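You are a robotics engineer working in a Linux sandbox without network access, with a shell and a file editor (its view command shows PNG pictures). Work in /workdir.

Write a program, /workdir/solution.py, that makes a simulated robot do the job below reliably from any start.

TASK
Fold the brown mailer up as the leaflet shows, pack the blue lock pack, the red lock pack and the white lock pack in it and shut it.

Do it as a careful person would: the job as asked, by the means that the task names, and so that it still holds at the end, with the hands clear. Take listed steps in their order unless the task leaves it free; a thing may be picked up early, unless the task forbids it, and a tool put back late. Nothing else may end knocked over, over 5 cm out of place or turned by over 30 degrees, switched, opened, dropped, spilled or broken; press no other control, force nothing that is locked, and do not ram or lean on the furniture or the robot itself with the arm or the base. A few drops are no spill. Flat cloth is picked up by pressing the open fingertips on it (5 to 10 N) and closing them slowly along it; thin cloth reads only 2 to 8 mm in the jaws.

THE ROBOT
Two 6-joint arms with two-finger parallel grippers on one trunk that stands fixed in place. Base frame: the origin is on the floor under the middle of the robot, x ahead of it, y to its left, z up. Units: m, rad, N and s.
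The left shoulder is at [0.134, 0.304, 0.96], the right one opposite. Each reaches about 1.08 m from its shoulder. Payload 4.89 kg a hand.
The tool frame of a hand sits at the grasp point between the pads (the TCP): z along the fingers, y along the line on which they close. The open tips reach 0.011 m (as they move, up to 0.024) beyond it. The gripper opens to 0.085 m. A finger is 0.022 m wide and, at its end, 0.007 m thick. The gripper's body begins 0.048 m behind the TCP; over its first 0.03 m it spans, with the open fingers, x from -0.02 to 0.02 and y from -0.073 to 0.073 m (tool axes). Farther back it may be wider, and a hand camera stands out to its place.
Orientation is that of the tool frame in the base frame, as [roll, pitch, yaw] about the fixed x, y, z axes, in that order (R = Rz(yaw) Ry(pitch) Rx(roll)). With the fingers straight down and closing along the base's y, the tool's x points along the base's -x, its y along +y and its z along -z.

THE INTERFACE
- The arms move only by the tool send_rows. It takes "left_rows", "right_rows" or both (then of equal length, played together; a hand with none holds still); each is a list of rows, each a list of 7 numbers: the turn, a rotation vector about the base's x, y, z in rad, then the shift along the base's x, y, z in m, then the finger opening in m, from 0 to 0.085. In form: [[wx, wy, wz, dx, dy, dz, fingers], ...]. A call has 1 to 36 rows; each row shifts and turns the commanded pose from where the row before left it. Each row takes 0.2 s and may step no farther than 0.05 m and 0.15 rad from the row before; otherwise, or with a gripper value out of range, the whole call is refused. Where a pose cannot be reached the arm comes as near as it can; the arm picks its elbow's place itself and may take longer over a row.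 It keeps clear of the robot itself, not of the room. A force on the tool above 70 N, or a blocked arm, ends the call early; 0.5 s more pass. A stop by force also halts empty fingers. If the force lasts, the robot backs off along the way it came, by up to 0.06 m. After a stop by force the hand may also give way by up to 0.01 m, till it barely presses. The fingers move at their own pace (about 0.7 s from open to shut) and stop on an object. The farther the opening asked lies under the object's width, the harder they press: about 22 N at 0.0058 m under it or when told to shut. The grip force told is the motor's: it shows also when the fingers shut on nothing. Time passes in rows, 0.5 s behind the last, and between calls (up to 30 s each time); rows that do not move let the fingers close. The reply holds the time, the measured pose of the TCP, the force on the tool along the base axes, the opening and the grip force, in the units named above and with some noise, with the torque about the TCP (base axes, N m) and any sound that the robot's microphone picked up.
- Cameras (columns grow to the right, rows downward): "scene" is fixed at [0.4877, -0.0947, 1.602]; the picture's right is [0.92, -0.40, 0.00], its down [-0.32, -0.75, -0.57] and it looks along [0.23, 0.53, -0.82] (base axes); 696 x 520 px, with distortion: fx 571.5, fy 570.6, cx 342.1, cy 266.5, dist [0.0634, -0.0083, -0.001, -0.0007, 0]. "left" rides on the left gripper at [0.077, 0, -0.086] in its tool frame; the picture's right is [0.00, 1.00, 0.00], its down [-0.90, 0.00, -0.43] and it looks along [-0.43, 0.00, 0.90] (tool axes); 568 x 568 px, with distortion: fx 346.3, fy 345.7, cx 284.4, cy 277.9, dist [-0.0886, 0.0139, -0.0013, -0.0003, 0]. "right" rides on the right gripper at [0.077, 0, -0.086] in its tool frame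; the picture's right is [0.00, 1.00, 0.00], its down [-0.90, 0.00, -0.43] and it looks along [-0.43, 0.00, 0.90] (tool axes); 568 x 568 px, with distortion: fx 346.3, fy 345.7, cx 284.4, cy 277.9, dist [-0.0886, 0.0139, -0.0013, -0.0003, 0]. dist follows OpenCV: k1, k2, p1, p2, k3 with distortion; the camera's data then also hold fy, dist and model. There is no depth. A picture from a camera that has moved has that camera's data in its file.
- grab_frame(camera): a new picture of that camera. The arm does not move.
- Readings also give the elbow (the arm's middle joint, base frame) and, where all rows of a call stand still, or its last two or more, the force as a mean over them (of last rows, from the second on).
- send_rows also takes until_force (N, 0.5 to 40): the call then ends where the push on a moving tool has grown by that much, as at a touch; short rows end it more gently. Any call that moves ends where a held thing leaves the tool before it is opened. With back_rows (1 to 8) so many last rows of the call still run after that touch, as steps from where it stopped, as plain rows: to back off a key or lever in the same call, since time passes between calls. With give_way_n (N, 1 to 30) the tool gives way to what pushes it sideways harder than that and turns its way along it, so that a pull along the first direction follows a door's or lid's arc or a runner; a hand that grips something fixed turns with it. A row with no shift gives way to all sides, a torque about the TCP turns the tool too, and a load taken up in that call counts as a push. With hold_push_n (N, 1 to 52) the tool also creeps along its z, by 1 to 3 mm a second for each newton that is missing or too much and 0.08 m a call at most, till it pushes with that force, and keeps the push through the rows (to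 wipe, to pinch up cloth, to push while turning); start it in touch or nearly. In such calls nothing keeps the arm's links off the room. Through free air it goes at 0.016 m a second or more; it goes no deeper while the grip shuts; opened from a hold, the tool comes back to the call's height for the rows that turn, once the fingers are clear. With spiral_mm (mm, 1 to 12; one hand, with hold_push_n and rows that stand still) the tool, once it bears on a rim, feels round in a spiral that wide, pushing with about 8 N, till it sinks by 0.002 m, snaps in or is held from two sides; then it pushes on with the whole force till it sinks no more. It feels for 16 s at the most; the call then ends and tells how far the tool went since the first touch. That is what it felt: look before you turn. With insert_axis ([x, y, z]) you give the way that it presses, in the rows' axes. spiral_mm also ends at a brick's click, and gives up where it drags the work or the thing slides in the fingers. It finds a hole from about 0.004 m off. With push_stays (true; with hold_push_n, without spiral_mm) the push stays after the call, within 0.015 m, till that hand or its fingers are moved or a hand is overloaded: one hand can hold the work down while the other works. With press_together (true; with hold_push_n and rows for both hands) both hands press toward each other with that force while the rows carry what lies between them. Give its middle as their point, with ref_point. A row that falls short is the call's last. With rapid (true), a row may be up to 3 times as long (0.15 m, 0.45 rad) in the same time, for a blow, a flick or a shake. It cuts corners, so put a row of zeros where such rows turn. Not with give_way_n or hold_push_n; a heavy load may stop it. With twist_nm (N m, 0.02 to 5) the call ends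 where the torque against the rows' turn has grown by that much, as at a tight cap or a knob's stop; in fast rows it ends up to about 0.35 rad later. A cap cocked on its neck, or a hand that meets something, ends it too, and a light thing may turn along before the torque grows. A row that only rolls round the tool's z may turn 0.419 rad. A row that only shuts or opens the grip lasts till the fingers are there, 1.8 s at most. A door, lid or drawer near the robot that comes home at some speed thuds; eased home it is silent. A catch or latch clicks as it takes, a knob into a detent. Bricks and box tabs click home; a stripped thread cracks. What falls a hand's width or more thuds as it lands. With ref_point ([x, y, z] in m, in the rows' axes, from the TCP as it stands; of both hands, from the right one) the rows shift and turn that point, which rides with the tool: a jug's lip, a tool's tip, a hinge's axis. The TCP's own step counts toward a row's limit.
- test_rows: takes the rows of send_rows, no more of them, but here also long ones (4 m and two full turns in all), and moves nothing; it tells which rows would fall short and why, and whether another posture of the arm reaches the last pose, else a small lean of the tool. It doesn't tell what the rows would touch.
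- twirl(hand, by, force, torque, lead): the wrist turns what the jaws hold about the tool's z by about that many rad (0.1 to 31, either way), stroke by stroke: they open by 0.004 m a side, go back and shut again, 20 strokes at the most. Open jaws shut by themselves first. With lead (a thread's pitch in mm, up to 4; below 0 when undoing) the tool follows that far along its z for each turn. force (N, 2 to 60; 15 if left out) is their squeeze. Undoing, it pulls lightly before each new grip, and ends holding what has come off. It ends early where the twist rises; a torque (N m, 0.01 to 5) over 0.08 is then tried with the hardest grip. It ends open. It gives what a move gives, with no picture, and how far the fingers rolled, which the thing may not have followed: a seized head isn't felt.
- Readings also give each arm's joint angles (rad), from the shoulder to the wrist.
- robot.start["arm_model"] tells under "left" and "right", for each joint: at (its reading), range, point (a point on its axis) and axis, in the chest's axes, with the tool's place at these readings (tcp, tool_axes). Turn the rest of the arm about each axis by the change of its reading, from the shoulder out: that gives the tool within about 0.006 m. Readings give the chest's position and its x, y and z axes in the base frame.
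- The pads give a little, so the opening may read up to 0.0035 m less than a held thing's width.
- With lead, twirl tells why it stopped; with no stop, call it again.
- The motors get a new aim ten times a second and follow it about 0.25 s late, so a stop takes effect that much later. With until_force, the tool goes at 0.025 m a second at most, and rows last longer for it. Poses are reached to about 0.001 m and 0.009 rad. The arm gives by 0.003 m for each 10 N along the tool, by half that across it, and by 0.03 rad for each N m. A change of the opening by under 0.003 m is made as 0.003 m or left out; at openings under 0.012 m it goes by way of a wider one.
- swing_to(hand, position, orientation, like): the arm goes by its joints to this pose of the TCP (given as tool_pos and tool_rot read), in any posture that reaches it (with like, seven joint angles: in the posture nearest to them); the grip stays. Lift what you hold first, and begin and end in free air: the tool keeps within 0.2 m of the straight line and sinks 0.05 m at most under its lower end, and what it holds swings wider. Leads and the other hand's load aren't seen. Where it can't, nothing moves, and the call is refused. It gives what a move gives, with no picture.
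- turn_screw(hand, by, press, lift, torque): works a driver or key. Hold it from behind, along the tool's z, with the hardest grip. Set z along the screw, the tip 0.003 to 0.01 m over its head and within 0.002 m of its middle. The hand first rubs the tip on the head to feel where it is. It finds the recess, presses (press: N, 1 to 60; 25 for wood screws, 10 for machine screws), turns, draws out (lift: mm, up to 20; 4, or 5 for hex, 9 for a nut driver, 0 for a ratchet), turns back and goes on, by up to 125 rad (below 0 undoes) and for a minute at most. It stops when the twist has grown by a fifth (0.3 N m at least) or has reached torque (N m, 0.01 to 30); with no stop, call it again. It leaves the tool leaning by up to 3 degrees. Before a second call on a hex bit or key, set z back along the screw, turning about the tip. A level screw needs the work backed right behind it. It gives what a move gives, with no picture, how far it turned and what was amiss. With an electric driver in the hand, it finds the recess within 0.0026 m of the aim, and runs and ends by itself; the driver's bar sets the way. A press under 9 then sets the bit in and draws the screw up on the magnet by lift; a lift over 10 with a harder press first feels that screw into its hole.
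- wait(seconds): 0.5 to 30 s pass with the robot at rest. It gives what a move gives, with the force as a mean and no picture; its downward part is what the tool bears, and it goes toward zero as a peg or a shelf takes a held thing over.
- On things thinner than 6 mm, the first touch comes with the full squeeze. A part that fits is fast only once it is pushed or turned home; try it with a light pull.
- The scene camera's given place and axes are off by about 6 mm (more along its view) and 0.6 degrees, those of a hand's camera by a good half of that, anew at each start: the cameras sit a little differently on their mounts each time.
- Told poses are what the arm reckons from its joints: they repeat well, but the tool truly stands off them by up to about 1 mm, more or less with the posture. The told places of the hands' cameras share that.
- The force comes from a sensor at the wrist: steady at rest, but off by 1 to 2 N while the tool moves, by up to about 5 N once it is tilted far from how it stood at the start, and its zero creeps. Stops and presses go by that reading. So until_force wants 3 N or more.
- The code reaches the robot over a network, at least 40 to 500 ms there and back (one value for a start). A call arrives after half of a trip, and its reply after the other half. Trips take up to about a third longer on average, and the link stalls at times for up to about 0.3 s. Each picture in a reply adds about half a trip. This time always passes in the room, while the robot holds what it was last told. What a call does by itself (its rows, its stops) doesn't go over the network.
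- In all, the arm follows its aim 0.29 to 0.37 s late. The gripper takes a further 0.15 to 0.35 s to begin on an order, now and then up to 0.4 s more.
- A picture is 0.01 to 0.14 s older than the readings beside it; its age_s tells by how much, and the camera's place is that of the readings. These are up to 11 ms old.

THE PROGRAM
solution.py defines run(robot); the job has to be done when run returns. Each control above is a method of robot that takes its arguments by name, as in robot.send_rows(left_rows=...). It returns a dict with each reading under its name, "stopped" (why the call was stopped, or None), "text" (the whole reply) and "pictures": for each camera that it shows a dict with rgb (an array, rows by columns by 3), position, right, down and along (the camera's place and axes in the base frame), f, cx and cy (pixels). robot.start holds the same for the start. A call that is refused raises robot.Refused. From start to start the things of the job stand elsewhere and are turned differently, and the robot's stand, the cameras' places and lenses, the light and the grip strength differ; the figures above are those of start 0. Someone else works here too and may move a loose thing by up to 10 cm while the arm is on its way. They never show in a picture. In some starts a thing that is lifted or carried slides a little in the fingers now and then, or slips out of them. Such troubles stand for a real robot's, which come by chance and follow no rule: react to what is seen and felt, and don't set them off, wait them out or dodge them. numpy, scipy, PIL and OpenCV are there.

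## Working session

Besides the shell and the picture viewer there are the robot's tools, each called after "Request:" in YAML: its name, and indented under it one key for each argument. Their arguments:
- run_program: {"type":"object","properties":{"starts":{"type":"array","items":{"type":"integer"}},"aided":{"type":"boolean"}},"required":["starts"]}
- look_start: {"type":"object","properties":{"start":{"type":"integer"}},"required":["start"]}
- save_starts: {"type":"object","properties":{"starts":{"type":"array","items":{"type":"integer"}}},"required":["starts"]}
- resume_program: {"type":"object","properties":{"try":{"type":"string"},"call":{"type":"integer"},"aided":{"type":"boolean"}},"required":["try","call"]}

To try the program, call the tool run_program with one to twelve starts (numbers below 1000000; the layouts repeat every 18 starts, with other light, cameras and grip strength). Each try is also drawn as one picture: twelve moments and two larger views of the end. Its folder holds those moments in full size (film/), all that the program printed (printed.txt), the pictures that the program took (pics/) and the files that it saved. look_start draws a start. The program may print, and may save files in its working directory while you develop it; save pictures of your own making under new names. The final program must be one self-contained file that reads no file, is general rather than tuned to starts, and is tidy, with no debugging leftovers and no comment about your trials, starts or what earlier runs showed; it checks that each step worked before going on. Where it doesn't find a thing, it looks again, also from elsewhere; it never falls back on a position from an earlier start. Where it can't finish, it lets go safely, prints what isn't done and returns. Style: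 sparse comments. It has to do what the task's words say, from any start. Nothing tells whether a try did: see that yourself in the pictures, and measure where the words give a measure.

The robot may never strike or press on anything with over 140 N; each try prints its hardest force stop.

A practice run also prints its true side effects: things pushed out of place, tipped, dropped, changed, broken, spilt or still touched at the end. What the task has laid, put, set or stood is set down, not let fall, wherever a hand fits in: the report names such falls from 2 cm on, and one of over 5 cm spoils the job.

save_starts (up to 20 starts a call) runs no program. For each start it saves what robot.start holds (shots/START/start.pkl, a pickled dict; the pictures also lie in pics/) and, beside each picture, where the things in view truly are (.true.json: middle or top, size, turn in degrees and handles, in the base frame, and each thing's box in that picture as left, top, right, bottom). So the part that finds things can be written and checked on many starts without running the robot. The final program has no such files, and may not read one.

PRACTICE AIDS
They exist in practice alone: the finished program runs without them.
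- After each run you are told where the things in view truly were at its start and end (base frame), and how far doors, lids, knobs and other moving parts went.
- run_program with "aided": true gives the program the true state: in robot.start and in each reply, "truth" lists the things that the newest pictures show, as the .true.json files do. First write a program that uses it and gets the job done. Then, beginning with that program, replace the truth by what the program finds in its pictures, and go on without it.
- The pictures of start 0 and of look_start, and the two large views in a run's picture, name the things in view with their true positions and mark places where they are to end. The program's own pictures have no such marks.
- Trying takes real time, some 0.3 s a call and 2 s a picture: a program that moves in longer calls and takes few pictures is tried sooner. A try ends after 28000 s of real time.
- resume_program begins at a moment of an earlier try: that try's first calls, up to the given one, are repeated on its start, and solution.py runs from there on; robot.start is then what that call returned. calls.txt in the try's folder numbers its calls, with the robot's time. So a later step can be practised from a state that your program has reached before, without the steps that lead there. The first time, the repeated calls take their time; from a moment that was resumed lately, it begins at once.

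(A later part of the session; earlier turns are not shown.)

```bash
cd /workdir/dev; cat poses.py see.py aid.py r_aided.py res.sh mk.sh s2.py
```

```text
def outward(s):
    return 90 - 90 * s


def behind(M, R, crease, out, angle, radius, clear=0.0, up=UP):
    """The shut fingertips against the outer face of a flap that stands at this angle."""
    along, normal = out * cos(angle) + up * sin(angle), out * sin(angle) - up * cos(angle)
    stand = BOARD / 2 + clear + 7 * abs(normal @ R[:, 1]) + 11 * abs(normal @ R[:, 0])
    return M.pose(crease + radius * along + stand * normal, R, 0)


def wall_pose(M, s, w, angle, radius, x):
    """Behind the back (w = 1) or front (w = -1) wall of a blank whose side s overhangs the bench."""
    R = turn(UP, -s * 20 * (w > 0)) @ tool(outward(s), 90 * w, 45)
    return behind(M, R, vec(s * x, w * WALL_Y, 1.5), vec(0, w, 0), angle, radius)


def ear_pose(M, s, w, wall, angle, clear=0.0, radius=32):
    z = np.interp(angle, [0, 70], [11, 16])
    crease = vec(s * EAR_X, w * (WALL_Y + (z + 4) * cos(wall) / sin(wall)), z)
    R = turn(UP, -s * 22 * (w > 0)) @ tool(-90, outward(s), 48)
    return behind(M, R, crease, s * ALONG_X, angle, radius, clear, vec(0, -w, 0))


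def side_pose(M, s, angle, y):
    crease = vec(s * SIDE_X, np.interp(angle, [45, 80], [y, 0]), 1.5)
    return behind(M, tool(-90, outward(s), 45), crease, s * ALONG_X, angle, np.interp(angle, [20, 60], [82, 76]))


def side_fork(M, s, lean, gap, x, z):
    """The open hand astride a side wall, given by the inner edge of its outer fingertip."""
    return M.pose(vec(s * (x - gap / 2 * cos(lean)), 0, z + gap / 2 * sin(lean)), tool(-90, outward(s), lean), gap)


def lid_axes(wall, lid):
    """The lid's crease, the way the lid leaves it, and the way its inner face looks."""
    a = wall + lid
    return vec(0, WALL_Y + 47 * cos(wall), 1.5 + 47 * sin(wall)), vec(0, cos(a), sin(a)), vec(0, -sin(a), cos(a))


def wing_fork(M, s, wall, lid, angle, yaw, gap, radius=29, clear=0.0):
    """The hand from the side, turned by yaw to the front, with its rear fingertip on a wing's outer face."""
    crease, along, inner = lid_axes(wall, lid)

    def way(a):
        return s * ALONG_X * cos(a) + inner * sin(a)

    x, z = way(yaw) * sin(18) - along * cos(18), -way(yaw) * cos(18) - along * sin(18)
    stand = BOARD / 2 + clear + 3.5 * abs(cos(angle - yaw)) + 3.4 * abs(sin(angle - yaw))
    rear = crease + s * WING_X * ALONG_X + 45 * along + radius * way(angle) + stand * way(angle - 90)
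    return M.pose(rear + (gap / 2 + 3.5) * way(yaw + 90), np.column_stack([x, np.cross(z, x), z]), gap)


def tuck_grip(M, s, wall, lid, angle, gap):
    """Holding the tuck flap over its corner."""
    crease, along, inner = lid_axes(wall, lid)
    flap = along * cos(angle) + inner * sin(angle)
    x, z = flap * cos(50) - s * ALONG_X * sin(50), -flap * sin(50) - s * ALONG_X * cos(50)
    return M.pose(crease + (TUCK_Y - LID_Y) * along + 21 * flap + s * 42 * ALONG_X, np.column_stack([x, np.cross(z, x), z]), gap)


def lid_fork(M, s, lid, tuck, gap=None, slant=None):
    """The open hand astride the tuck flap's crease: the rear fingertip on the lid, the front one on the flap."""
    crease, along, inner = lid_axes(90, lid)
    rear = vec(-27.5, -1.5)
    span = 21 * vec(cos(tuck), sin(tuck)) + 1.5 * vec(sin(tuck), -cos(tuck)) - rear
    gap, slant = gap or norm(span), bearing(span) if slant is None else slant
    u, n = rear + gap / 2 * vec(cos(slant), sin(slant))
    tip = crease + s * 25 * ALONG_X + (TUCK_Y - LID_Y + u) * along + n * inner
    return M.pose(tip, turn(ALONG_X, lid + slant - 90) @ tool(outward(s)), gap)


def wall_hold(M, s, w):
    if w > 0:
        return M.pose(vec(-s * 22, -24, BOARD), tool(-90, -90, 35), 70)
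    return M.pose(vec(-s * 18, 11, BOARD), tool(-90, 90, 9), 60)


def wall_top(M, s):
    return M.pose(vec(s * 84, 3, 49), tool(-90), 0)


def rim_hold(M, s):
    return M.pose(vec(s * 93, 0, 47), tool(outward(s), outward(s), 12), 50)


def base_hold(M, s, lean):
    return M.pose(vec(s * 22, 12, BOARD), tool(-90, -90, lean), 36)


def pack_grip(P, lean, gap, crosswise=False, height=14):
    """Astride a pack that lies along y, with the camera and the lean towards -y or, crosswise, towards -x."""
    P = P.sub(0, 0, -90 * crosswise)
    return P.pose(vec(0, 6 * sin(lean), height), tool(-90, -90, lean), gap)


def wall_reach(S, s):
    """The farthest poses of a stage, with the side of the hand that takes them."""
    yield s, (wall_pose(S, s, 1, -10, 160, 59).back(70), *(wall_pose(S, s, 1, *key) for key in ((-10, 160, 59), (98, 135, 10), (101, 35, -10))))
    yield -s, (wall_pose(S, s, -1, -30, 42, 59).back(70), wall_pose(S, s, -1, 158, 35, 59))
    for w in (-1, 1):
        yield -s * w, (wall_hold(S, s, w), wall_hold(S, s, w).moved(90 * UP))


def side_reach(F, side):
    for s in (side,) if side else (-1, 1):
        for pose in (side_pose(F, s, -20, -36), side_fork(F, s, 45, 40, 126, 44), ear_pose(F, s, 1, 90, -20), ear_pose(F, s, -1, 90, -20)):
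            yield s, (pose, pose.back(60))
        yield -s, (base_hold(F, -s, 12), base_hold(F, -s, 12).moved(90 * UP))
        yield s, (wall_top(F, s), wall_top(F, s).moved(50 * UP))


def shut_reach(G, s):
    yield s, (lid_fork(G, s, -38, 0, 72, 100).back(55), lid_fork(G, s, 72, 108))
    yield -s, (rim_hold(G, -s), rim_hold(G, -s).moved(50 * UP))


def lid_reach(G, near):
    for s in (-1, 1):
        yield s, (wing_fork(G, s, 88, -30, 32, 32, 52, 14, 31), wing_fork(G, s, 88, -30, 160, 32, 30), wing_fork(G, s, 88, -30, 80, 32, 30).back(70))
        yield s, (base_hold(G, s, 27), base_hold(G, s, 27).moved(90 * UP))
    yield near, (tuck_grip(G, near, 88, -24, 0, 7).back(60), tuck_grip(G, near, 88, -38, 55, 7), tuck_grip(G, near, 88, -52, 112, 7))
    yield from shut_reach(G, near)


class View:
    """One picture with its camera."""

    def __init__(self, picture, camera, mount, screens):
        self.picture, self.camera, self.mount = picture, camera, mount
        self.told = np.array([picture[k] for k in ('right', 'down', 'along')], float)
        self.eye = 1000 * np.array(picture['position'])
        centres, radii = screens
        apart = np.linalg.norm(centres - self.eye, axis=1) > radii + 5
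        self.screens = centres[apart] - self.eye, radii[apart]
        self.rgb = np.asarray(picture['rgb'], np.float32)
        self.logs = np.log(cv2.GaussianBlur(self.rgb, (0, 0), 0.8) + 8)
        self.yellow = self.logs[..., 1] - self.logs[..., 2]

    def project(self, points, mount=None):
        mount = self.mount if mount is None else mount
        p = (points - self.eye) @ self.told.T
        p = p + np.cross(np.radians(mount[3:]), p) + mount[:3]
        z = np.maximum(p[..., 2], 1.0)
        x, y = np.clip(p[..., 0] / z, -1.3, 1.3), np.clip(p[..., 1] / z, -1.3, 1.3)
        k1, k2, p1, p2, k3 = self.picture['dist']
        r2 = x * x + y * y
        k = 1 + r2 * (k1 + r2 * (k2 + r2 * k3))
        return np.stack([self.picture['f'] * (x * k + 2 * p1 * x * y + p2 * (r2 + 2 * x * x)) + self.picture['cx'],
                         self.picture['fy'] * (y * k + p1 * (r2 + 2 * y * y) + 2 * p2 * x * y) + self.picture['cy']], -1)

    def sees(self, points, margin=4):
        """Which points lie in the picture with no part of the robot before them."""
        flat = points.reshape(-1, 3)
        uv, rays = self.project(flat), flat - self.eye
        far = np.linalg.norm(rays, axis=1)
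        seen = (uv > margin).all(1) & (uv < np.array(self.rgb.shape[1::-1]) - margin).all(1) & (rays @ self.told[2] > 20)
        for centre, radius in zip(*self.screens):
            along = rays @ centre / far
            seen &= (centre @ centre - along ** 2 > radius ** 2) | (along < 0) | (along > far)
        return seen.reshape(points.shape[:-1])

    def sample(self, image, uv):
        uv = uv.astype(np.float32)
        return cv2.remap(image, uv[..., 0], uv[..., 1], cv2.INTER_LINEAR, borderMode=cv2.BORDER_REPLICATE)


class Chart:
    """A square of the bench plane seen from above: where it is bare bench and where card."""

    def __init__(self, views, frame, half, cell):
        self.frame, self.cell = frame, cell
        self.n = int(half / cell)
        x, y = np.meshgrid(*[cell * np.arange(-self.n, self.n + 1.0)] * 2)
        self.points = frame.at(np.stack([x, y, 0 * x], -1))
        self.layers = []
        for view in views:
            uv, seen = view.project(self.points), view.sees(self.points)
            yellow, logs = view.sample(view.yellow, uv), view.sample(view.logs, uv)
            bare = (yellow > 0.52) & (logs[..., 1] > 3.8)
            card = (yellow > 0.12) & ~bare & (np.abs(logs[..., 0] - logs[..., 1] - 0.15) < 0.2) & (logs[..., 1] > 3.6)
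            self.layers.append((view, seen, seen & bare, seen & card))

    def cells(self, points):
        return self.frame.local(points)[..., :2] / self.cell + self.n

    def bare(self):
        """Cells that most of the views over them show as bare bench."""
        return 2 * sum(layer[2].astype(int) for layer in self.layers) > sum(layer[1].astype(int) for layer in self.layers)

    def seen(self):
        return np.any([layer[1] for layer in self.layers], 0)


def spot_mailer(views, middle, half, angles, yaws):
    """The pose near the middle at which the mailer's outline best parts card from bare bench, and how well."""
    cell, n = 4.0, 75
    chart, best = Chart(views, Frame(middle, 0), half + n * cell, cell), (-1.0, None)
    shapes = [np.array([(x, y, BOARD) for x, y in PANELS[name][3]]) @ R.T + t for name, (R, t) in folded(angles).items()]
    for yaw in yaws:
        total = 0
        for view, _, bare, card in chart.layers:
            shadow = np.zeros((2 * n + 1, 2 * n + 1), np.uint8)
            for shape in shapes:
                p = Frame(middle, yaw).at(shape)
                p = view.eye + (p - view.eye) * ((view.eye[2] - middle[2]) / np.maximum(view.eye[2] - p[:, 2:], 50))
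                cv2.fillPoly(shadow, [np.round((p - middle)[:, :2] / cell + n).astype(np.int32)], 1)
            ring = cv2.dilate(shadow, np.ones((9, 9))) - shadow
            rim = shadow - cv2.erode(shadow, np.ones((9, 9)))
            inside = (shadow / shadow.sum() + rim / rim.sum()).astype(np.float32) / 2
            total = total + cv2.matchTemplate(bare.astype(np.float32), (ring / ring.sum() - 1.5 * inside).astype(np.float32), cv2.TM_CCORR) \
                + cv2.matchTemplate(card.astype(np.float32), inside, cv2.TM_CCORR) * 0.6
        _, score, _, at = cv2.minMaxLoc(total / (1.6 * len(views)))
        if score > best[0]:
            best = score, Frame(middle + cell * vec(at[0] + n - chart.n, at[1] + n - chart.n, 0), yaw)
    return best


def bench_edge(views, near, robot):
    """The frame on the bench's front edge, abreast of a point, with y into the bench."""
    chart = Chart(views, Frame(near, 0), 480, 2.0)
    bare = cv2.morphologyEx(chart.bare().astype(np.uint8), cv2.MORPH_OPEN, np.ones((3, 3)))
    inner = cv2.erode(chart.seen().astype(np.uint8), np.ones((7, 7))) > 0
    border = chart.points[(bare > cv2.erode(bare, np.ones((3, 3)))) & inner] - near
    solid = chart.points[cv2.erode(bare, np.ones((5, 5))) > 0][::20] - near
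    if len(border) < 100 or len(solid) < 50:
        return None
    best = 0, 0.0, 0.0
    for a in bearing(near - robot) + np.arange(-88, 88, 0.5):
        depth, front = border @ heading(a), np.percentile(solid @ heading(a), 0.5)
        for offset in front - np.arange(0, 16, 2):
            best = max(best, (np.count_nonzero(np.abs(depth - offset) < 2.5), a, offset))
    count, a, offset = best
    if count < 70:
        return None
    edge = Frame(near + offset * heading(a), a - 90)
    for width in (4, 2.5, 2.5):
        p = edge.local(border + near)
        p = p[np.abs(p[:, 1]) < width]
        slope, shift = np.polyfit(p[:, 0], p[:, 1], 1)
        edge = edge.sub(0, shift, math.degrees(slope))
    return edge.sub(0, -1)


# ---- development harness (never part of the final program) ----
import pickle, base64, traceback, builtins
def print(*a, **k):
    with open('log.txt', 'a') as f: builtins.print(*a, file=f)
NAMES = {'front': 'front wall', 'back': 'back wall', 'lid': 'lid', 'tuck': 'tuck flap'}
for _s, _n in ((-1, 'left '), (1, 'right ')):
    NAMES.update({(k, _s): _n + v for k, v in {'front ear': 'front ear', 'back ear': 'back ear', 'wing': 'lid wing', 'outer': 'outer wall', 'top': 'wall top', 'inner': 'inner wall'}.items()})
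def short(k): return k[:2] if isinstance(k, str) else 'LR'[k[1] > 0] + ''.join(w[0] for w in k[0].split())
def show(a): return ' '.join(f'{short(k)}={a[k]:.0f}' for k in NAMES if k in a and abs(a[k]) > 2)
def tframe(t): return Frame(vec(1000 * t['centre'][0], 1000 * t['centre'][1], 740), t['yaw'])
def tpack(t, z=740): return Pack(vec(1000 * t['centre'][0], 1000 * t['centre'][1], z), t['yaw'], 22 if 60 < t['tilt'] < 120 else 34)
class Spy:
    def __init__(self, robot, calls=0):
        self.robot, self.start, self.Refused, self.calls, self.truth, self.fresh = robot, robot.start, robot.Refused, calls, {}, {}
        self.take(robot.start)
    def loud(self): return False
    def take(self, rep):
        tr = rep.get('truth')
        if isinstance(tr, dict): tr = tr.get('things', tr)
        self.newest = {t['name'].replace('brown mailer ', ''): t for t in tr or []}
        self.truth.update(self.newest); self.fresh.update(self.newest)
    def __getattr__(self, name):
        def call(**k):
            rep = getattr(self.robot, name)(**k); self.calls += 1
            if name == 'grab_frame': self.take(rep)
            else:
                odd = [l for l in rep['text'].split('\n') if l.startswith('heard')]
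                odd += [l[:170] for l in rep['text'].split('\n') if 'out of reach' in l]
                if odd or rep['stopped'] and ('left the tool' not in rep['stopped'] or self.loud()): print(f"   [{self.calls}]", (rep['stopped'] or '').replace('stopped in ', '').replace('the force on the tool changed by as much as was asked', 'touch')[:50], *odd)
            return rep
        return call
def plain(v):
    if isinstance(v, Pack): return ('K', v.o.tolist(), v.yaw, v.width)
    if isinstance(v, list): return list(v)
    if isinstance(v, Frame): return ('F', v.o.tolist(), v.yaw)
    if isinstance(v, Pose): return ('P', v.tip.tolist(), v.R.tolist(), v.gap)
    if isinstance(v, np.ndarray): return ('A', np.round(v, 3).tolist())
    if isinstance(v, dict): return {k: plain(x) for k, x in v.items()}
    return v
def fancy(v):
    if isinstance(v, tuple) and v and v[0] == 'K': return Pack(*v[1:])
    if isinstance(v, tuple) and v and v[0] == 'F': return Frame(v[1], v[2])
    if isinstance(v, tuple) and v and v[0] == 'P': return Pose(v[1], np.array(v[2]), v[3])
    if isinstance(v, tuple) and v and v[0] == 'A': return np.array(v[1])
    if isinstance(v, dict): return {k: fancy(x) for k, x in v.items()}
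    return v
class Logged(Job):
    count, label = 0, ''
    def __init__(self, robot):
        Job.__init__(self, robot); robot.loud = lambda: self.rig.carrying
    def snap(self, camera):
        v = Job.snap(self, camera); v.truth = self.robot.newest
        v.raw = {h: plain(self.rig.measured(h)) for h in HANDS}
        return v
    def state(self):
        d = {k: v for k, v in vars(self).items() if k not in ('rig', 'robot') and not callable(v)}
        d['aim'], d['bench'], d['calls'] = self.rig.aim, self.rig.bench, self.robot.calls
        return plain(d)
    def restore(self, d):
        d = fancy(d); self.rig.aim, self.rig.bench, self.robot.calls = d.pop('aim'), d.pop('bench'), d.pop('calls')
        vars(self).update(d); self.near = d.get('near', d.get('near_side')); self.packs = {c: P if isinstance(P, Pack) else Pack(P.o, P.yaw) for c, P in self.packs.items()}; self.expect({})
    def record(self, kind, views, **more):
        self.count += 1
        pickle.dump(dict(kind=kind, label=self.label, state=self.state(), truth=dict(self.robot.fresh), base=self.rig.base, **more,
                         views=[(v.camera, v.picture, v.raw, v.truth) for v in views]), open(f'rec{self.count:03d}.pkl', 'wb'))
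    def true_state(self):
        T = self.robot.fresh
        return (tframe(T['brown mailer']) if 'brown mailer' in T else None), {k: T[v]['now'] for k, v in NAMES.items() if v in T}
    def keep(self):
        pickle.dump(self.state(), open(f'state{self.robot.calls:04d}.pkl', 'wb'))
def tagged(cls, name):
    f = getattr(cls, name)
    def g(self, *a):
        label = self.label = name + ''.join(f' {x}' for x in a if isinstance(x, (int, str)))
        try: return f(self, *a)
        finally: self.label = label
    setattr(cls, name, g)
for _n in 'drag carry fold_wall fold_ears roll_side lock_side fold_wing fold_tuck shut pack move_aside'.split(): tagged(Logged, _n)
class Aided(Logged):
    def first_sight(self): self.record('first', [self.snap('scene')]); return tframe(self.robot.truth['brown mailer'])
    def calibrate(self, views):
        self.record('calibrate', views); self.M = tframe(self.robot.truth['brown mailer'])
    def follow(self, views):
        self.robot.fresh = {}
        for v in views: self.robot.fresh.update(v.truth)
        views = views + [self.snap('scene')]
        if min(self.angles.get(('inner', s), 0) for s in (-1, 1)) > 60 or self.label.startswith('fold_wall'):
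            h = HAND[self.near]; self.park(OTHER[h]); views.append(self.view_from(h, self.M.at(0, 70, 110 if self.angles['lid'] < 45 else 40), 230, self.M.yaw - 90, 12))
        self.record('follow', views)
        M, a = self.true_state()
        if M is None: print('   no truth for the mailer'); M = self.M; self.robot.fresh['brown mailer'] = {'tilt': '?'}
        d = self.M.local(M.o)
        print(f"[{self.robot.calls} t={self.rig.last['time']:.0f} r{self.count}] {self.label}: B{np.round(self.B.local(M.o)[:2])} {wrap(M.yaw - self.B.yaw):.0f} off({d[0]:.0f},{d[1]:.0f},{wrap(M.yaw - self.M.yaw):.0f}) tilt={self.robot.fresh['brown mailer']['tilt']}", show({k: v for k, v in a.items() if abs(v - self.shown.get(k, 0)) > 1.5}))
        self.shown = {**self.shown, **{k: v for k, v in a.items() if abs(v - self.shown.get(k, 0)) > 1.5}}
        for c in COLOURS:
            t = self.robot.fresh.get(c + ' lock pack')
            if t and c in self.packs and (norm((tframe(t).o - self.packs[c].o)[:2]) > 2 or abs(sin(t['yaw'] - self.packs[c].yaw)) > .05):
                print('   pack', c, np.round(self.packs[c].local(1000 * np.array(t['centre']))), round(wrap(t['yaw'] - self.packs[c].yaw)), t['tilt']); self.packs[c] = tpack(t, self.packs[c].o[2])
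        self.packed = [c for c in self.packed if abs(M.local(self.packs[c].o)[0]) < 80 and abs(M.local(self.packs[c].o)[1]) < 40]
        self.expect(a, M); self.keep()
    shown = {}
    def confirm(self):
        views = [self.snap(h) for h in HANDS]; self.record('confirm', views)
        T = {**views[0].truth, **views[1].truth}
        if 'brown mailer' in T and norm(tframe(T['brown mailer']).o - self.M.o) > 5: print('   MAILER MOVED', np.round(self.M.local(tframe(T['brown mailer']).o)), self.robot.calls)
    def slide_in_fingers(self, c, h):
        v = self.snap(h); self.record('held', [v], colour=c); t = v.truth.get(c + ' lock pack'); p = self.rig.measured(h, 34)
        if t: print('   held', np.round((1000 * np.array(t['centre']) - p.tip) @ self.M.R, 1), t['tilt'], 'lean', round(tool_angles(p.R)[2]))
        return 0
    def find_packs(self, views):
        self.record('packs', views); self.packs = {c: tpack(self.robot.truth[c + ' lock pack']) for c in COLOURS}
    def check_pack(self, c, view):
        self.record('pack', [view], colour=c)
        T = {**self.snap('scene').truth, **view.truth}
        if c + ' lock pack' in T:
            P = tpack(T[c + ' lock pack'])
            if norm(P.o - self.packs[c].o) > 3: print('   pack moved', c, np.round(P.o - self.packs[c].o), self.robot.calls)
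            self.packs[c] = P
    def choose_places(self, chart):
        Job.choose_places(self, chart); edge = self.B
        print('edge', round(edge.o @ edge.R[:, 1], 1), round(edge.yaw, 2), [round(F.o @ edge.R[:, 0]) for F in (edge, self.S, self.F[-1], self.F[1], self.G)], round(wrap(self.G.yaw - edge.yaw)), self.lid_side, self.near)
def peek(job, tag, h, *cams):
    job.robot.fresh = {}
    for c in cams or (h, 'scene'): job.snap(c)
    M, a = job.true_state(); rig = job.rig
    print(' ', tag, show({k: v for k, v in a.items() if k in WATCH}), 'M', np.round(job.M.local(M.o)[:2]) if M else None, round(wrap(M.yaw - job.M.yaw)) if M else '', 'F', np.round(rig.force(h) @ job.M.R, 1), 'err', np.round((rig.measured(h, rig.aim[h].gap).tip - rig.aim[h].tip) @ job.M.R, 1), f'gap {rig.gap(h):.1f}')
WATCH = ('lid', 'tuck', 'back', ('wing', 1), ('wing', -1))
def resumed(robot, cls=None):
    job = (cls or Aided)(Spy(robot)); job.restore(STATE); return job
def watched(job, every=1):
    go = job.rig.go
    def g(h, *poses, **o):
        n = len(poses)
        for i in range(0, n, max(5, n // 3) if n > 6 else n):
            go(h, *poses[i:i + (max(5, n // 3) if n > 6 else n)], **{**o, 'rest': max(2, o.get('rest', 0))})
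            if o.get('step', 45) <= 20 or n > 3 and o.get('swing') != 8.5: peek(job, f'{h[0]}{n}', h)
    job.rig.go = g
    return go
def run(robot):
    job = Aided(Spy(robot))
    try: job.survey(); job.work(); builtins.print('DONE')
    except Trouble as t: builtins.print('FAILED', t, job.label, job.robot.calls)
#!/bin/bash
# res.sh RUN CALL snippet.py [more files before the harness]
cd /workdir/dev; f=$(ls ../runs/$1_*/state$(printf %04d $2).pkl); sn=$3; shift 3
python3 - $f > /tmp/state.py <<'P'
import sys,base64,zlib
print('import zlib\nSTATE = pickle.loads(zlib.decompress(base64.b64decode(%r)))' % base64.b64encode(zlib.compress(open(sys.argv[1],'rb').read())))
P
./mk.sh core.py model.py see.py poses.py job.py "$@" aid.py /tmp/state.py $sn
#!/bin/bash
cd /workdir/dev; cat "$@" > /workdir/solution.py; python3 -m py_compile /workdir/solution.py
WATCH = ('lid', 'tuck', 'back', 'front', ('wing', 1), ('wing', -1))
def run(robot):
    job = resumed(robot)
    go = watched(job)
    job.shut(); job.rig.go = go
    job.look()
```

```bash
cd /workdir/runs; for k in 40 43 41; do echo "=== $k"; cut -c1-230 038_start$k/log.txt; done
```

```text
=== 40
edge 574.4 -90.15 [-365, -365, -345, -345, -365] 5 -1 -1
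[43 t=98 r5] drag: B[ 17. 144.] 158 off(12,-23,11) tilt=0 
[60 t=136 r7] drag: B[15. 51.] 94 off(9,-13,1) tilt=0 
[77 t=169 r9] drag: B[ 3. 37.] 89 off(2,-3,-1) tilt=0 
[106 t=252 r11] fold_wall 1 158: B[ 4. 37.] 90 off(0,-1,1) tilt=0 ba=91 li=-22 Lbe=-36 Rbe=-36
[135 t=328 r13] fold_wall -1 158: B[ 3. 38.] 89 off(1,1,-1) tilt=0 fr=93 ba=82 Lfe=-35
[146 t=356 r14] carry: B[21. 11.] -1 off(1,-0,-1) tilt=0 Rfe=-35
[174 t=421 r16] fold_ears -1 162: B[20. 11.] -1 off(-1,-0,0) tilt=0 fr=86 Lfe=93 Lbe=95
[202 t=491 r18] fold_ears 1 162: B[20. 11.] -1 off(0,0,0) tilt=0 fr=85 Rfe=95 Rbe=94
[231 t=554 r20] roll_side 1: B[20. 13.] -1 off(-0,2,0) tilt=0 Rfe=89 Rbe=89 Ro=90 Rt=74 Ri=104
   [236]  heard: click
[246 t=578 r22] lock_side 1 24: B[20. 12.] -1 off(0,-1,0) tilt=0 Rt=94 Ri=85
[280 t=664 r24] roll_side -1: B[21. 18.] -1 off(1,6,0) tilt=0 ba=89 Lfe=89 Lbe=89 Lo=90 Lt=77 Li=102
   [284]  heard: click
[297 t=695 r26] lock_side -1 24: B[19. 18.] -1 off(-2,-0,0) tilt=0 Lt=95 Li=84
[311 t=731 r27] carry: B[ 0. 61.] 5 off(0,-1,0) tilt=0 
[338 t=793 r29] fold_wing 1 163: B[ 0. 61.] 5 off(0,0,0) tilt=0 li=-24 Rw=93
[365 t=858 r31] fold_tuck 115: B[ 0. 61.] 5 off(0,0,0) tilt=0 tu=50
[393 t=924 r33] fold_wing -1 163: B[-1. 60.] 7 off(-1,-1,2) tilt=0 Lw=100
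pack the blue lock pack: the blue pack is not in the fingers
[409 t=959 r35] pack blue: B[-1. 60.] 7 off(0,0,0) tilt=0 
   pack blue [ 73. -28.  11.] 0 0
   held [ 0.3 -0.1 -2.9] 0 lean 12
   held [ 0.6 -0.5 -3.2] 0 lean 12
   [421] row 9 (left hand): touch; the commanded pose now l
put -0.6 34.0
[432 t=1006 r39] pack blue: B[-1. 60.] 7 off(0,0,0) tilt=0 
   held [ 0.8 -2.7 -2.3] 0 lean 12
   held [ 0.4 -2.  -3.3] 0 lean 12
   [444] row 9 (left hand): touch; the commanded pose now l
put -0.5 34.0
[455 t=1054 r43] pack red: B[-1. 60.] 7 off(0,0,0) tilt=0 
   pack blue [-14.   1.  11.] -6 0
   pack red [-13.  -1.  11.] -180 0
   [463] row 11 (left hand): the held thing left the tool; 
pack the white lock pack: the left hand was stopped on its way: stopped in row 11 (left hand): the held thing left the tool; the commanded pose is now the measured one
[473 t=1092 r45] pack white: B[-1. 60.] 7 off(0,0,0) tilt=0 
   pack white [166.  42.   8.] -82 0
   held [ 0.6 -2.6 -3.1] 0 lean 12
   held [ 0.4 -1.6 -3.1] 1 lean 12
   [485] row 9 (left hand): touch; the commanded pose now l
put 1.7 34.0
[496 t=1139 r49] pack white: B[-1. 60.] 7 off(0,0,0) tilt=0 
   pack red [ 3.  1. 11.] -1 0
   pack white [ 1. -2. 11.] 0 0
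   [515] row 6 (left hand): touch; the commanded pose now l
   [518] row 6 (left hand): touch; the commanded pose now l
shut the lid: the tuck flap does not go in
   [526]  heard: thud, thud
[532 t=1214 r51] shut: B[-33.  50.] 15 off(-33,-6,8) tilt=0 fr=90 li=12 tu=93
   pack blue [-27. -18.  11.] 10 0
   pack red [31.  6. 11.] 11 0
   pack white [-29.   3.  11.] 8 0
[546 t=1251 r52] carry: B[ 0. 74.] 6 off(1,12,1) tilt=0 
   pack blue [37. 23. 11.] -9 0
   pack red [-38. -12.  11.] -9 0
   pack white [38.  5. 11.] -9 0
[583 t=1334 r54] shut: B[-1. 74.] 6 off(-1,0,0) tilt=0 ba=91 li=68 tu=102
[620 t=1419 r56] shut: B[-1. 75.] 7 off(0,1,1) tilt=0 
[656 t=1501 r58] shut: B[-2. 75.] 7 off(-1,0,0) tilt=0 
=== 43
edge 576.4 -89.89 [-391, -391, -351, -351, -351] 0 -1 -1
[43 t=95 r5] drag: B[ 7. 75.] 35 off(7,19,-8) tilt=0 
[60 t=130 r7] drag: B[-8. 41.] 91 off(6,8,1) tilt=0 
[91 t=214 r9] fold_wall 1 158: B[-9. 45.] 91 off(4,1,0) tilt=0 ba=90 li=-20 Lbe=-32 Rbe=-32
[120 t=289 r11] fold_wall -1 158: B[-10.  45.] 91 off(0,1,0) tilt=0 fr=93 ba=81 Lfe=-37
[131 t=316 r12] carry: B[40. 11.] -0 off(0,0,-0) tilt=0 Rfe=-37
[159 t=378 r14] fold_ears -1 162: B[40. 11.] -0 off(0,0,0) tilt=0 fr=86 Lfe=92 Lbe=94
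[187 t=446 r16] fold_ears 1 162: B[40. 11.] -0 off(0,0,0) tilt=0 fr=84 Rfe=93 Rbe=94
[216 t=507 r18] roll_side 1: B[41. 11.] -0 off(1,-0,0) tilt=0 Rfe=89 Rbe=89 Ro=90 Rt=72 Ri=107
   [221]  heard: click
[231 t=530 r20] lock_side 1 24: B[42. 11.] -0 off(1,-0,0) tilt=0 Rt=94 Ri=85
[263 t=610 r22] roll_side -1: B[41. 10.] -0 off(-1,-1,0) tilt=0 ba=89 Lfe=89 Lbe=89 Lo=90 Lt=76 Li=103
   [267]  heard: click
[279 t=638 r24] lock_side -1 24: B[42. 10.] -0 off(1,-0,0) tilt=0 Lt=95 Li=84
[293 t=674 r25] carry: B[39. 60.] -0 off(-1,-2,-0) tilt=0 
[320 t=734 r27] fold_wing 1 163: B[40. 60.] -1 off(1,-0,-1) tilt=0 Rw=98
[345 t=793 r29] fold_tuck 115: B[40. 60.] -1 off(0,0,0) tilt=0 tu=50
[372 t=856 r31] fold_wing -1 163: B[40. 61.] -1 off(-0,1,0) tilt=0 Lw=94
   held [-0.4 -1.3 -2.9] 0 lean 12
   held [-0.3 -1.1 -2.9] 1 lean 12
   [384] row 9 (left hand): touch; the commanded pose now l
put -0.9 34.1
[395 t=898 r35] pack blue: B[40. 61.] -1 off(0,0,0) tilt=0 
   held [-0.6 -1.6 -2.4] 0 lean 12
   held [-0.4 -2.  -3. ] 0 lean 12
   [407] row 9 (left hand): touch; the commanded pose now l
put -1.2 34.1
[418 t=942 r39] pack red: B[40. 61.] -1 off(0,0,0) tilt=0 
   pack blue [-12.   0.  11.] -5 0
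   pack red [-14.  -0.  11.] -180 0
   held [ 0.1 -1.3 -2.8] 0 lean 12
   held [-0.  -2.1 -2.7] 0 lean 12
   [430] row 9 (left hand): touch; the commanded pose now l
put -0.6 34.1
[441 t=984 r43] pack white: B[40. 61.] -1 off(0,0,0) tilt=0 
   pack red [ 5.  0. 11.] -3 0
[480 t=1069 r45] shut: B[28. 26.] 17 off(-11,-35,18) tilt=0 fr=90 ba=91 li=19 tu=103
   pack blue [ -1. -55.  11.] 19 0
   pack red [ 6. 40. 11.] 20 0
   pack white [-13. -22.  11.] 18 0
[494 t=1106 r46] carry: B[43. 74.] 2 off(3,12,2) tilt=0 ba=89 li=15
   pack blue [25. 54. 11.] -14 0
   pack red [-26. -41.  11.] -15 0
   pack white [27. 27. 11.] -14 0
[529 t=1184 r48] shut: B[44. 77.] 2 off(1,3,0) tilt=0 li=49
   pack blue [ 1.  6. 11.] 0 0
   pack red [-1. -3. 11.] 1 0
   pack white [ 1.  3. 11.] 0 0
[565 t=1262 r50] shut: B[44. 77.] 2 off(0,0,0) tilt=0 ba=91 li=56
[601 t=1340 r52] shut: B[43. 80.] 1 off(-1,3,-1) tilt=0 
   pack blue [-1.  5. 11.] -1 0
   pack red [-0. -4. 11.] -1 0
   pack white [-1.  2. 11.] -1 0
=== 41
edge 573.2 -89.58 [-385, -385, -345, -345, -365] 5 -1 -1
   [36] row 6 (left hand): touch; the commanded pose now l
put -0.3 34.0
[43 t=95 r5] move_aside blue: B[ -0. 150.] 13 off(0,0,0) tilt=0 
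   [53] row 6 (left hand): touch; the commanded pose now l
put -0.1 34.0
[60 t=131 r7] move_aside red: B[ -0. 150.] 13 off(0,0,0) tilt=0 
[77 t=166 r9] drag: B[-18.  71.] 70 off(18,26,-10) tilt=0 
[94 t=199 r11] drag: B[-2. 39.] 91 off(4,2,1) tilt=0 
[126 t=285 r13] fold_wall 1 158: B[-1. 39.] 92 off(-0,-1,1) tilt=0 ba=90 li=-20 Lbe=-33 Rbe=-33
[155 t=360 r15] fold_wall -1 158: B[-2. 40.] 92 off(1,1,0) tilt=0 fr=93 ba=81 Lfe=-36
[166 t=386 r16] carry: B[41. 11.] 1 off(1,0,1) tilt=0 Lbe=-30 Rfe=-36
[194 t=449 r18] fold_ears -1 162: B[41. 11.] 1 off(0,0,0) tilt=0 fr=87 Lfe=92 Lbe=93
[222 t=516 r20] fold_ears 1 162: B[40. 11.] -0 off(-1,0,-1) tilt=0 Rfe=93 Rbe=94
[251 t=577 r22] roll_side 1: B[40. 12.] -0 off(0,1,0) tilt=0 Rfe=89 Rbe=89 Ro=90 Rt=72 Ri=107
   [256]  heard: click
[266 t=600 r24] lock_side 1 24: B[41. 12.] -0 off(1,-0,0) tilt=0 Rt=94 Ri=85
[298 t=681 r26] roll_side -1: B[40. 13.] -0 off(-1,1,0) tilt=0 ba=89 Lfe=89 Lbe=89 Lo=90 Lt=78 Li=101
   [302]  heard: click
[314 t=709 r28] lock_side -1 24: B[40. 13.] -0 off(0,0,0) tilt=0 Lt=95 Li=84
[328 t=744 r29] carry: B[20. 62.] 6 off(0,-0,1) tilt=0 
[355 t=804 r31] fold_wing 1 163: B[20. 62.] 5 off(0,0,-1) tilt=0 Rw=96
[382 t=869 r33] fold_tuck 115: B[20. 62.] 5 off(0,0,0) tilt=0 tu=51
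[409 t=931 r35] fold_wing -1 163: B[19. 61.] 6 off(-1,-1,1) tilt=0 Lw=98
   held [-0.2 -0.7 -4.3] 0 lean 12
   held [ 0.1 -1.3 -4.4] 0 lean 12
   [421] row 9 (left hand): touch; the commanded pose now l
put 1.0 34.0
[432 t=975 r39] pack blue: B[19. 61.] 6 off(0,0,0) tilt=0 
   held [-0.5 -2.  -2.8] 0 lean 12
   held [-0.7 -1.6 -6.7] 2 lean 12
   [444] row 9 (left hand): touch; the commanded pose now l
put 3.1 34.0
[455 t=1018 r43] pack red: B[19. 61.] 6 off(0,0,0) tilt=0 
   pack blue [-9. -1. 11.] 0 0
   pack red [-14.  -2.  11.] 0 0
   held [-0.1 -2.  -3.8] 0 lean 12
   held [-0.5 -2.2 -3.5] 0 lean 12
   [467] row 9 (left hand): touch; the commanded pose now l
put 2.0 34.0
[478 t=1062 r47] pack white: B[19. 61.] 6 off(0,0,0) tilt=0 
   pack red [-3.  0. 11.] 0 0
   [493] row 4 (left hand): touch; the commanded pose now l
[520 t=1150 r49] shut: B[23. 53.] 5 off(3,-8,-1) tilt=0 fr=90 ba=91 li=45 tu=84
   pack blue [ 2. -9. 11.] 1 0
   pack red [ 3. -9. 11.] 0 0
   pack white [  4. -10.  11.] -180 0
[555 t=1226 r51] shut: B[23. 54.] 5 off(0,1,0) tilt=0 li=80 tu=98
[591 t=1305 r53] shut: B[22. 54.] 5 off(-1,0,0) tilt=0 
[627 t=1384 r55] shut: B[22. 54.] 5 off(0,0,0) tilt=0 
```

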